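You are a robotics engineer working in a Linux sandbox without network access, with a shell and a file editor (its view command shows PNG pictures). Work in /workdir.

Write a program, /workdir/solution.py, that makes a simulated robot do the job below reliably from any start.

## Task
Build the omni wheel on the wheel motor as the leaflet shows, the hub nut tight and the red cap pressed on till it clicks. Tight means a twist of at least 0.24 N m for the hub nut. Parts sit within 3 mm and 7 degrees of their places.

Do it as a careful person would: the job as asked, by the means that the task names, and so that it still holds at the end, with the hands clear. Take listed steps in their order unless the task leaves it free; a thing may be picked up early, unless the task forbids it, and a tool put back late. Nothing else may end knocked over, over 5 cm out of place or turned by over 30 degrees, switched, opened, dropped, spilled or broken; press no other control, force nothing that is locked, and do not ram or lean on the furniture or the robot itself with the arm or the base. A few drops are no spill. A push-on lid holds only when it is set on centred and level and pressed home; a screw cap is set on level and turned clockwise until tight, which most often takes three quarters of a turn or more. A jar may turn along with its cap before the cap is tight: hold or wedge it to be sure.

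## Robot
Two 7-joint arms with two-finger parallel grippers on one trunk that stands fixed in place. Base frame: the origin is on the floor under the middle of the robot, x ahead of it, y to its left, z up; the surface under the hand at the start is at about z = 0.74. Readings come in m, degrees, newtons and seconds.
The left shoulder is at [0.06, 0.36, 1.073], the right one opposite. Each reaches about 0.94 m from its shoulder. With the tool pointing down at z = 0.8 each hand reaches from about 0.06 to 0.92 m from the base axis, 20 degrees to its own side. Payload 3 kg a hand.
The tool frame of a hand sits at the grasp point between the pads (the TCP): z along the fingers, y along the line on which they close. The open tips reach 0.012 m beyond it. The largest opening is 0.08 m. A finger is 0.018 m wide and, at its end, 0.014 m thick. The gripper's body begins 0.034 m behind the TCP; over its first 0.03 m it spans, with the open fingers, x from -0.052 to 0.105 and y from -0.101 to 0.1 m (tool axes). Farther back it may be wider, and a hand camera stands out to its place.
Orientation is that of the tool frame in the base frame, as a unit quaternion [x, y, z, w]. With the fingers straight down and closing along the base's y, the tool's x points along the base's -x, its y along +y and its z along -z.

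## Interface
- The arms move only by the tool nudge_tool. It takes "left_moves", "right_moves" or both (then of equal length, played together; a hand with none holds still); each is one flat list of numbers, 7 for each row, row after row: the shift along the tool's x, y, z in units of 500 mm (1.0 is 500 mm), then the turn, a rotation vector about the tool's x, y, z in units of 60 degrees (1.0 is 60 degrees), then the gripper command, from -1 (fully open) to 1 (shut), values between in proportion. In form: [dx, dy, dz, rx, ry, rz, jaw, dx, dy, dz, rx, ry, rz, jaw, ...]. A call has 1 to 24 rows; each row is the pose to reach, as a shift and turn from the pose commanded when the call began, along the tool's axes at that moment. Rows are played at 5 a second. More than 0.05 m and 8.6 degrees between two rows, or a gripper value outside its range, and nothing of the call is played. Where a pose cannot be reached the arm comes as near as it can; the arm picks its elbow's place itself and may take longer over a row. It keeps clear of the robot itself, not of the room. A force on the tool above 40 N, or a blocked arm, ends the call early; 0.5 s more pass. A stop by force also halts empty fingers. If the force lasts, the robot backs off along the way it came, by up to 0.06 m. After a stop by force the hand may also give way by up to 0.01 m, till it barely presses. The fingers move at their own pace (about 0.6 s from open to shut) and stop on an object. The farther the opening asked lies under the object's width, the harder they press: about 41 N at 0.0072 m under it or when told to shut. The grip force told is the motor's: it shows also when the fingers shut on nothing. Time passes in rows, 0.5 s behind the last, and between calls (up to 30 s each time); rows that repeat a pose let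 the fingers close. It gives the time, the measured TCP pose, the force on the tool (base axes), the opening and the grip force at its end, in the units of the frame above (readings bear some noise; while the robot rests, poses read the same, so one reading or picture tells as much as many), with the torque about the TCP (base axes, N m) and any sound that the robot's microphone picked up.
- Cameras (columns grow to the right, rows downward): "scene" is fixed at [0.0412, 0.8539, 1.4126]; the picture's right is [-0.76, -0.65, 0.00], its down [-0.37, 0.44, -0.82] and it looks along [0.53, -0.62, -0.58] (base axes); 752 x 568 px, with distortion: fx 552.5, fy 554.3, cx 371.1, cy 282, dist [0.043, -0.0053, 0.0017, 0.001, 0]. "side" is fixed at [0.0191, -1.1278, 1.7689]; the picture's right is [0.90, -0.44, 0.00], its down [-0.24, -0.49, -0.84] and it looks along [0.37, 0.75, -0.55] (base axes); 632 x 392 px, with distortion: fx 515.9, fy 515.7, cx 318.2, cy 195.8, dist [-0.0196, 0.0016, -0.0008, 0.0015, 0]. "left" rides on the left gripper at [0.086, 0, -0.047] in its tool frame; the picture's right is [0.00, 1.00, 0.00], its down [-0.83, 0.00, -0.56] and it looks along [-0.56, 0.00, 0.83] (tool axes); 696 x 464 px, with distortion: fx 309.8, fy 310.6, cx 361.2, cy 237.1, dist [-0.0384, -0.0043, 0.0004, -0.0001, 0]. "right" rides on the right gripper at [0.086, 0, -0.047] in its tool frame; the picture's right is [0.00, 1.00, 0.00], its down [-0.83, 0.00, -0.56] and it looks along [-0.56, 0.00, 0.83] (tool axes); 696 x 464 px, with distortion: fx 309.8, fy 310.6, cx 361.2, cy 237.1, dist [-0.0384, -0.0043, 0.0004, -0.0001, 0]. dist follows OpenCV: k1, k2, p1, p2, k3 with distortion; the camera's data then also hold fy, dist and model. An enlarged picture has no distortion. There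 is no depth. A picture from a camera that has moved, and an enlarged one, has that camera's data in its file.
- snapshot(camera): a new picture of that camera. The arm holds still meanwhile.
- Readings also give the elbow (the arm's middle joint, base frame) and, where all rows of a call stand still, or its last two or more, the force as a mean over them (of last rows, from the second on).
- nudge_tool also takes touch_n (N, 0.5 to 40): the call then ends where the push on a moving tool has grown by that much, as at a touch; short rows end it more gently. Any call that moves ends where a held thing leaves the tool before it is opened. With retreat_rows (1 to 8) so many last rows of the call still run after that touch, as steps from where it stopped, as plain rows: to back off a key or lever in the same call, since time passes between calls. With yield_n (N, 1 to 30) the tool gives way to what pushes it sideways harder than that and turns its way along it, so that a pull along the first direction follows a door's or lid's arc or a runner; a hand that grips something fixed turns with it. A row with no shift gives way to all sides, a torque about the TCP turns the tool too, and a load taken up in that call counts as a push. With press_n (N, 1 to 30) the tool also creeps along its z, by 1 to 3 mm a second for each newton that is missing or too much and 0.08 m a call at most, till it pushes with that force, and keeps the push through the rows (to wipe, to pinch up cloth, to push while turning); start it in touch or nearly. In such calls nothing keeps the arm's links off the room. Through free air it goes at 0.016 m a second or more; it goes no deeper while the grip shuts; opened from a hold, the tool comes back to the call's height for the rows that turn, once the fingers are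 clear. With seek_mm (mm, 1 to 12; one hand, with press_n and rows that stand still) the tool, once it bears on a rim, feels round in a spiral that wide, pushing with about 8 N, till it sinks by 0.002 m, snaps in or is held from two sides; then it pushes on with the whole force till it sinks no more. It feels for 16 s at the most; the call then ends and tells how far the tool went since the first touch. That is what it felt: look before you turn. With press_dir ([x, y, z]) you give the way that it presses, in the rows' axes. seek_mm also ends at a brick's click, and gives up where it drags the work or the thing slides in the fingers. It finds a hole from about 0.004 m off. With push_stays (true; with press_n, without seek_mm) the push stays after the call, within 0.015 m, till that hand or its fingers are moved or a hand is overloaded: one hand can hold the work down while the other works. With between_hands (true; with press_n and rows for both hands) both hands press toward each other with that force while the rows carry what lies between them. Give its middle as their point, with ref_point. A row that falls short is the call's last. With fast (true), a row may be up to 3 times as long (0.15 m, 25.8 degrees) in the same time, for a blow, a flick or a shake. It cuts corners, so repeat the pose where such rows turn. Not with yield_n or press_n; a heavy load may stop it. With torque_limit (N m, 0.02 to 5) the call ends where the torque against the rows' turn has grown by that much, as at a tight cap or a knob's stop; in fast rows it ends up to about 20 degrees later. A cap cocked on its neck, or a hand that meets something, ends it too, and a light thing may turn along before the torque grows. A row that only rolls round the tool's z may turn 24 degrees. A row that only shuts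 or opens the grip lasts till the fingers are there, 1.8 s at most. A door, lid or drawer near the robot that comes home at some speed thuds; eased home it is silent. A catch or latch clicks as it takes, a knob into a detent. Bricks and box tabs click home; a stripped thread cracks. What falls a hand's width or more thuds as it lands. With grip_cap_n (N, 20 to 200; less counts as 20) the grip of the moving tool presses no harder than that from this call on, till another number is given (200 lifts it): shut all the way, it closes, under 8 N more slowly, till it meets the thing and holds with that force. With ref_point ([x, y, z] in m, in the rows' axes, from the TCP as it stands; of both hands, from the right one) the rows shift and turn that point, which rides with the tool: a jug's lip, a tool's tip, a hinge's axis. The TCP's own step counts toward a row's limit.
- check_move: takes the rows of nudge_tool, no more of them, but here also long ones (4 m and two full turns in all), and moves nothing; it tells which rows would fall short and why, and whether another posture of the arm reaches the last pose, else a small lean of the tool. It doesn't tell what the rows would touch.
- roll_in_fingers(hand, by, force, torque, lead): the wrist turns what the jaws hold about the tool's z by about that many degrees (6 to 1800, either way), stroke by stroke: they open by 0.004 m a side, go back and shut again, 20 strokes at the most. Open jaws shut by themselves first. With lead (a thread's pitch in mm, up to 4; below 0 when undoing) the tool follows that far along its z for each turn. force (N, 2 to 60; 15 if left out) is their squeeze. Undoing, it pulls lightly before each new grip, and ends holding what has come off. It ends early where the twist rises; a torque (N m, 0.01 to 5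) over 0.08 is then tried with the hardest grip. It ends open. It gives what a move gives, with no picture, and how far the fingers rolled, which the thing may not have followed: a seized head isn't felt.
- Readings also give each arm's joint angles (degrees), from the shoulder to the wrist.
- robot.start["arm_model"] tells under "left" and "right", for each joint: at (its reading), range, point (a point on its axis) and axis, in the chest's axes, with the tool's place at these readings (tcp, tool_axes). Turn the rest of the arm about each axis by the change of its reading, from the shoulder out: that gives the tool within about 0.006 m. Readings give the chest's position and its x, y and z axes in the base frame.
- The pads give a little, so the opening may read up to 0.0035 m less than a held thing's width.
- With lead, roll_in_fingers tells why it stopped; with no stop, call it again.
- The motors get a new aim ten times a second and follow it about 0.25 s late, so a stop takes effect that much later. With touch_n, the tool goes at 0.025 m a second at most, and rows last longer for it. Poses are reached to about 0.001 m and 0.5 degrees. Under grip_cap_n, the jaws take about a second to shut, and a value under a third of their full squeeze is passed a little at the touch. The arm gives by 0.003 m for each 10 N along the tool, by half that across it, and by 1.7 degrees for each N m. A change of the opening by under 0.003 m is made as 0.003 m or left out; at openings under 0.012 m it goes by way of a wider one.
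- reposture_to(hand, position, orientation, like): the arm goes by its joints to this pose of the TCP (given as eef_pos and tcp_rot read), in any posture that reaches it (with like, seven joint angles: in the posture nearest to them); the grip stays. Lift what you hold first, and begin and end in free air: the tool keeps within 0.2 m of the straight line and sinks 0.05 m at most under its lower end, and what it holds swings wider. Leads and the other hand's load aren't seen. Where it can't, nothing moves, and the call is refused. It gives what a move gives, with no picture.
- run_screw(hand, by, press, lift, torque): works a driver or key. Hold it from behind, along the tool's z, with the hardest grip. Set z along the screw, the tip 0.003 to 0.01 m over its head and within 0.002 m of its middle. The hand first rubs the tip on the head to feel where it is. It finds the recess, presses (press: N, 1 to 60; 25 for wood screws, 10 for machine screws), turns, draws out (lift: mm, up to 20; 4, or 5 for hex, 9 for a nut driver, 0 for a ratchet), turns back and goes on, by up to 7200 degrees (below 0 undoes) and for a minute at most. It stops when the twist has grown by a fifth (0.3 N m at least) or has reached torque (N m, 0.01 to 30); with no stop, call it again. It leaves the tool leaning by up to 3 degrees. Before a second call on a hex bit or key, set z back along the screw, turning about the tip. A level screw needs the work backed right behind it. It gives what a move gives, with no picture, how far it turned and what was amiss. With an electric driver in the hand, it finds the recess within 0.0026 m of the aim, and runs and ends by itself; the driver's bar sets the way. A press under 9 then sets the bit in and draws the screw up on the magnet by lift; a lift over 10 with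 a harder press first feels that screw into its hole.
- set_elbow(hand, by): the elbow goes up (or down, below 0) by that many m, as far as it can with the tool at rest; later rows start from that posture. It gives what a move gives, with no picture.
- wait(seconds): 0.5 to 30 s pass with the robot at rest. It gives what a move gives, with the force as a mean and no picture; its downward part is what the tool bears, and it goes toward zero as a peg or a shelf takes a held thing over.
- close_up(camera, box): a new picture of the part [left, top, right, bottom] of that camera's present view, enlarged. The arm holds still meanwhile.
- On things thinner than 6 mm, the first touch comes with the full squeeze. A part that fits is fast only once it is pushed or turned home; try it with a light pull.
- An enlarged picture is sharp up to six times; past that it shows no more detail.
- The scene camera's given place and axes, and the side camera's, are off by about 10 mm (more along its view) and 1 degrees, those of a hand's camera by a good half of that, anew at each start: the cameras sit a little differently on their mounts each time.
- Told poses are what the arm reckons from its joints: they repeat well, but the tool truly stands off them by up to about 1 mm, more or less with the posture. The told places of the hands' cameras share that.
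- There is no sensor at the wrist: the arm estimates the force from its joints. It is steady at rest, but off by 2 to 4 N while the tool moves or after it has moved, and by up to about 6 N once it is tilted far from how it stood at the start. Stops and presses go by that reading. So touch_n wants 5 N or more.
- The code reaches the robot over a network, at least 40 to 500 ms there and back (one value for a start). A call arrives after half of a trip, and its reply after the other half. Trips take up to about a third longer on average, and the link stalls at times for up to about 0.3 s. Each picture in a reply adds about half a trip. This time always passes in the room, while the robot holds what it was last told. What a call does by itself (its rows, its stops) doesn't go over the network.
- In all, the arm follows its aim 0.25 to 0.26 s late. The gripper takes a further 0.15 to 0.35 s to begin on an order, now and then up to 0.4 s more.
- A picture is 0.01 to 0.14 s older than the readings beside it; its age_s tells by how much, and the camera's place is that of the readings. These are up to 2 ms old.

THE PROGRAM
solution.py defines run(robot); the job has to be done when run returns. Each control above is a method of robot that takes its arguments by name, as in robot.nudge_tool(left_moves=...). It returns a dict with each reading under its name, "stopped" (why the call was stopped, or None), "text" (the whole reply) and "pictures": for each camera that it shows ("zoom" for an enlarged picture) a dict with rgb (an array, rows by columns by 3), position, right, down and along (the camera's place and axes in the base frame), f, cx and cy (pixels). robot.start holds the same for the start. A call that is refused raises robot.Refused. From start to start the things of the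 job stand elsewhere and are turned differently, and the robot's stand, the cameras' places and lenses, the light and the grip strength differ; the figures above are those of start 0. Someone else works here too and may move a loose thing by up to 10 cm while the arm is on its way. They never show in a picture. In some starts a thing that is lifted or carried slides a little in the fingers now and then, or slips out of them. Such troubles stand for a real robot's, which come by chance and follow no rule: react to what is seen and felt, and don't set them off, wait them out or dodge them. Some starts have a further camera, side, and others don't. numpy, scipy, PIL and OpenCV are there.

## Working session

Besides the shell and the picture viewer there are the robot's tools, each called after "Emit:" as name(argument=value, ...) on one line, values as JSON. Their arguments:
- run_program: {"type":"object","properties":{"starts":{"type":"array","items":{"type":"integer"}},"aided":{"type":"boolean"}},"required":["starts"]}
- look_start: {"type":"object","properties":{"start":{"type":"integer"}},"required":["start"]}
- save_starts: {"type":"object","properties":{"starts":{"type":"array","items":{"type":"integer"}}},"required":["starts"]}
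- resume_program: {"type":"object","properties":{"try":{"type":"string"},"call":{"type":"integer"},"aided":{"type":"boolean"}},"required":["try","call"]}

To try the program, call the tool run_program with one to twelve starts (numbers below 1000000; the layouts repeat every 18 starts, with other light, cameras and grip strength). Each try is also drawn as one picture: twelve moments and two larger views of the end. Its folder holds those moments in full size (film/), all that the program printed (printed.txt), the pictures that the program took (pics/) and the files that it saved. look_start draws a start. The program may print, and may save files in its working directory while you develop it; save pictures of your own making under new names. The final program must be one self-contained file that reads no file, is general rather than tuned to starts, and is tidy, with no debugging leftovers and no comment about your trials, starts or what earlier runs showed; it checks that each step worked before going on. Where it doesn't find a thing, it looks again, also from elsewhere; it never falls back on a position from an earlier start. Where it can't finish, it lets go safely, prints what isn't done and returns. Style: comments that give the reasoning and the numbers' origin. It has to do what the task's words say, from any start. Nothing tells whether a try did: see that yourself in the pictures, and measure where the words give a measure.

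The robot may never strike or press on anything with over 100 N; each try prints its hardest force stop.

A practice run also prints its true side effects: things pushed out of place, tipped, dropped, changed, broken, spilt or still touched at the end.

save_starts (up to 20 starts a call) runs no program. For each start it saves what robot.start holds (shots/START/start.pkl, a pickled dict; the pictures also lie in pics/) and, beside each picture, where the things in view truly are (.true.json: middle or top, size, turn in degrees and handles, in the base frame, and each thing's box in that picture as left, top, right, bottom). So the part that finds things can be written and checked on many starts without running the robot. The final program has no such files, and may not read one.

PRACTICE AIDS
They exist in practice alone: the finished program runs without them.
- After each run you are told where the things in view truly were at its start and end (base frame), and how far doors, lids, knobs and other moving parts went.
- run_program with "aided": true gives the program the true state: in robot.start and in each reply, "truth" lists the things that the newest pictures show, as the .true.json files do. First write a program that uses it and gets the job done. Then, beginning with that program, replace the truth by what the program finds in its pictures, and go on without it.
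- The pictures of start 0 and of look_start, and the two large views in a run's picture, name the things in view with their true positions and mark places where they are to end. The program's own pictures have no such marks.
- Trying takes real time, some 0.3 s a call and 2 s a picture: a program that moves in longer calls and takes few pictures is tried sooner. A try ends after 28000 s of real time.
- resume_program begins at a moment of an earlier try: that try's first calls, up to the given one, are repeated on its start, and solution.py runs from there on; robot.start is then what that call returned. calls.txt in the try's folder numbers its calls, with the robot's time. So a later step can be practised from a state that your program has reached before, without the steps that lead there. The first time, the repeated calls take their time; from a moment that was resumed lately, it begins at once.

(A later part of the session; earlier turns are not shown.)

View /workdir/dev/s1.png

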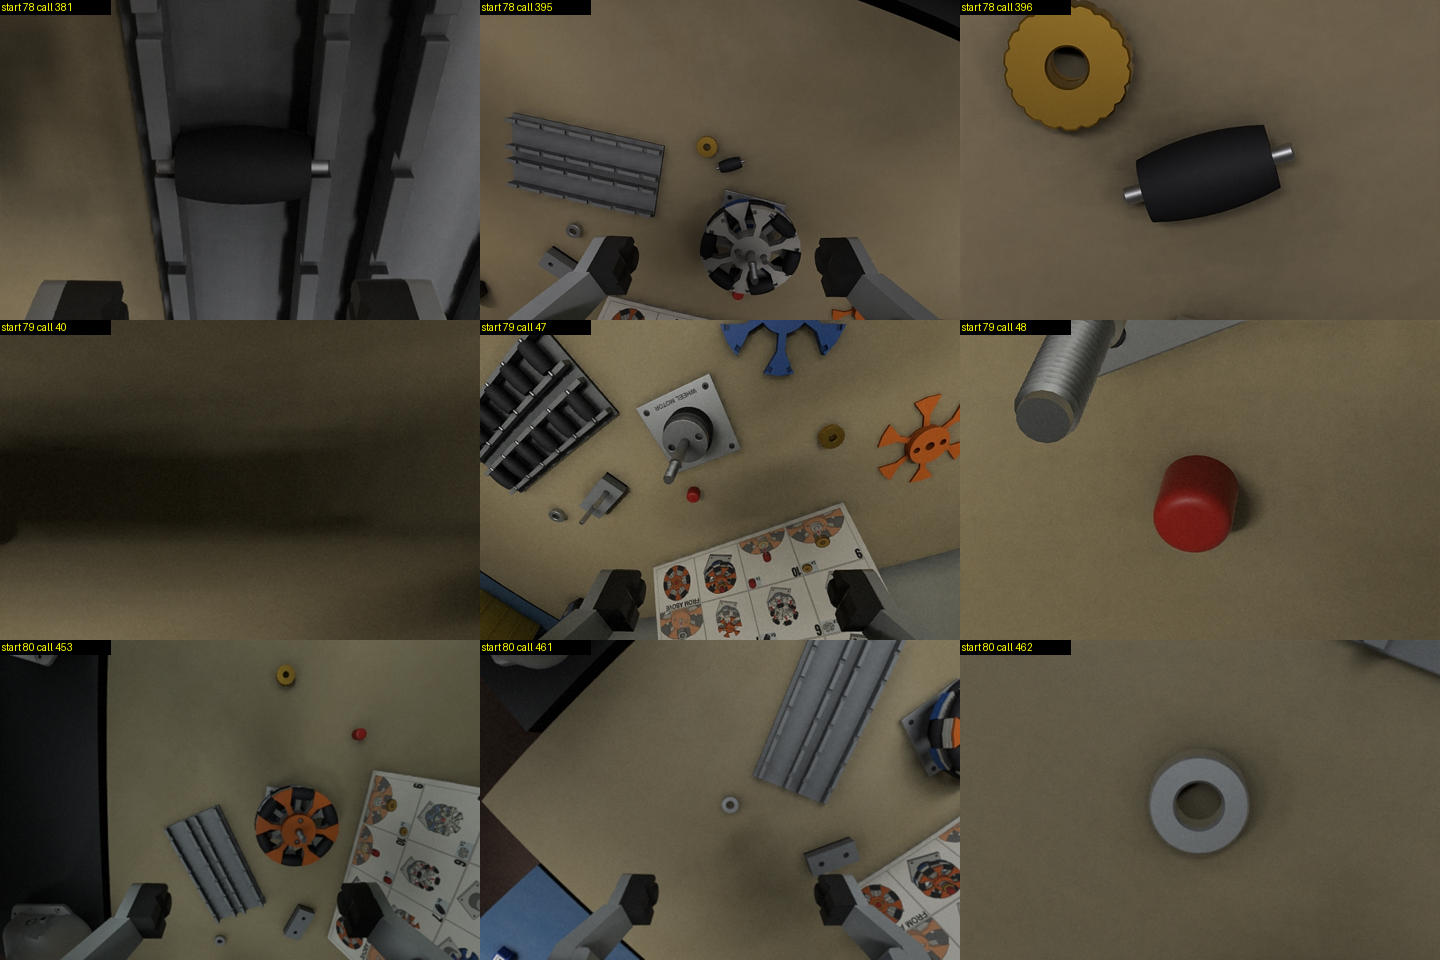

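View /workdir/dev/s2.png

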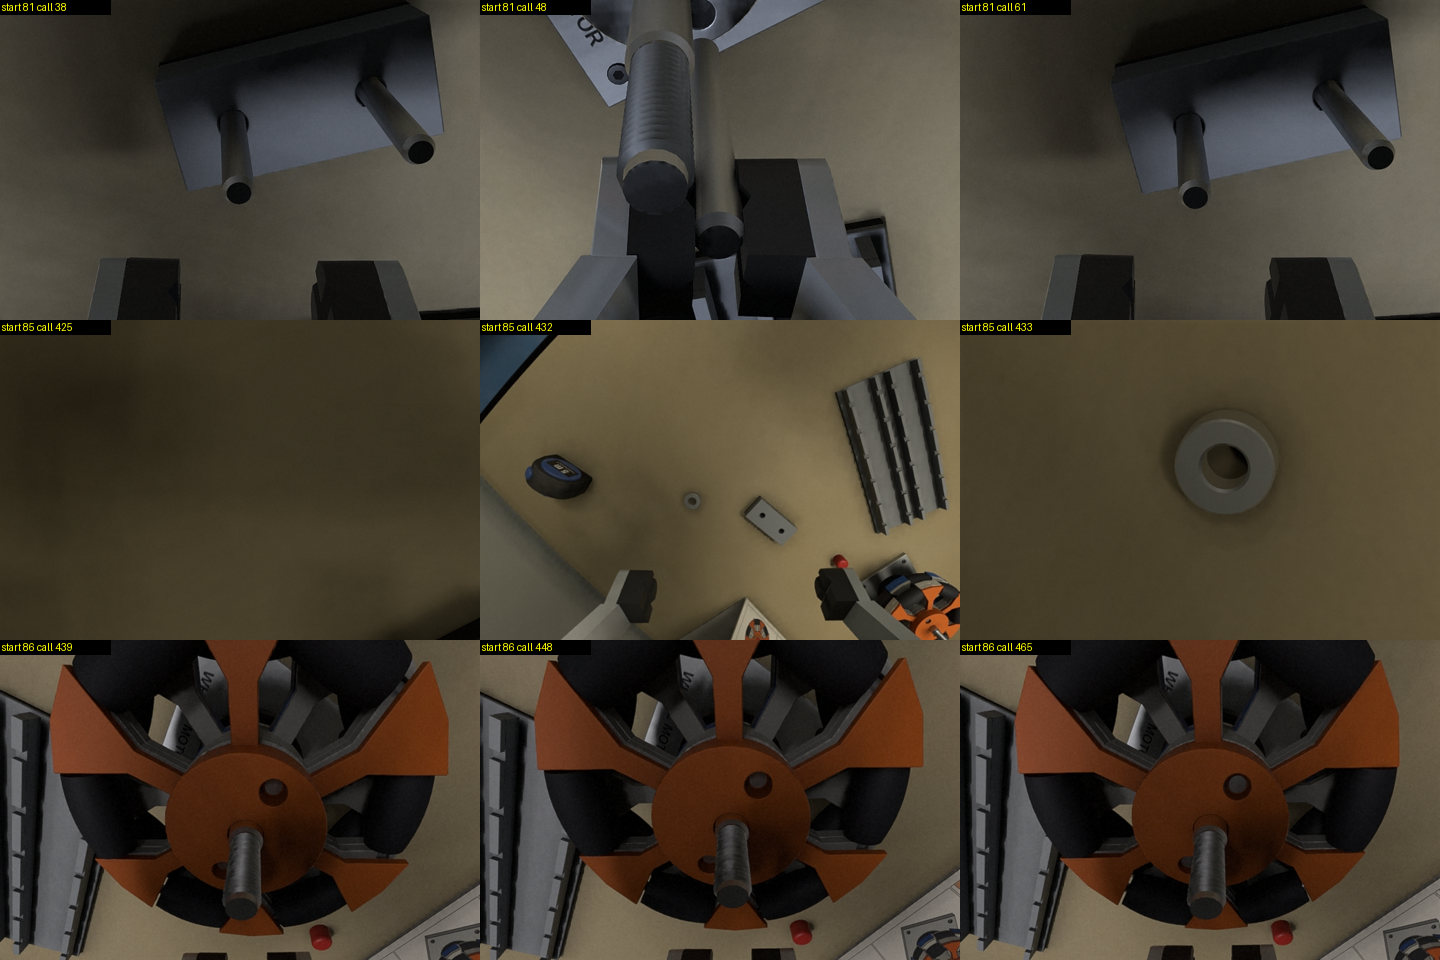

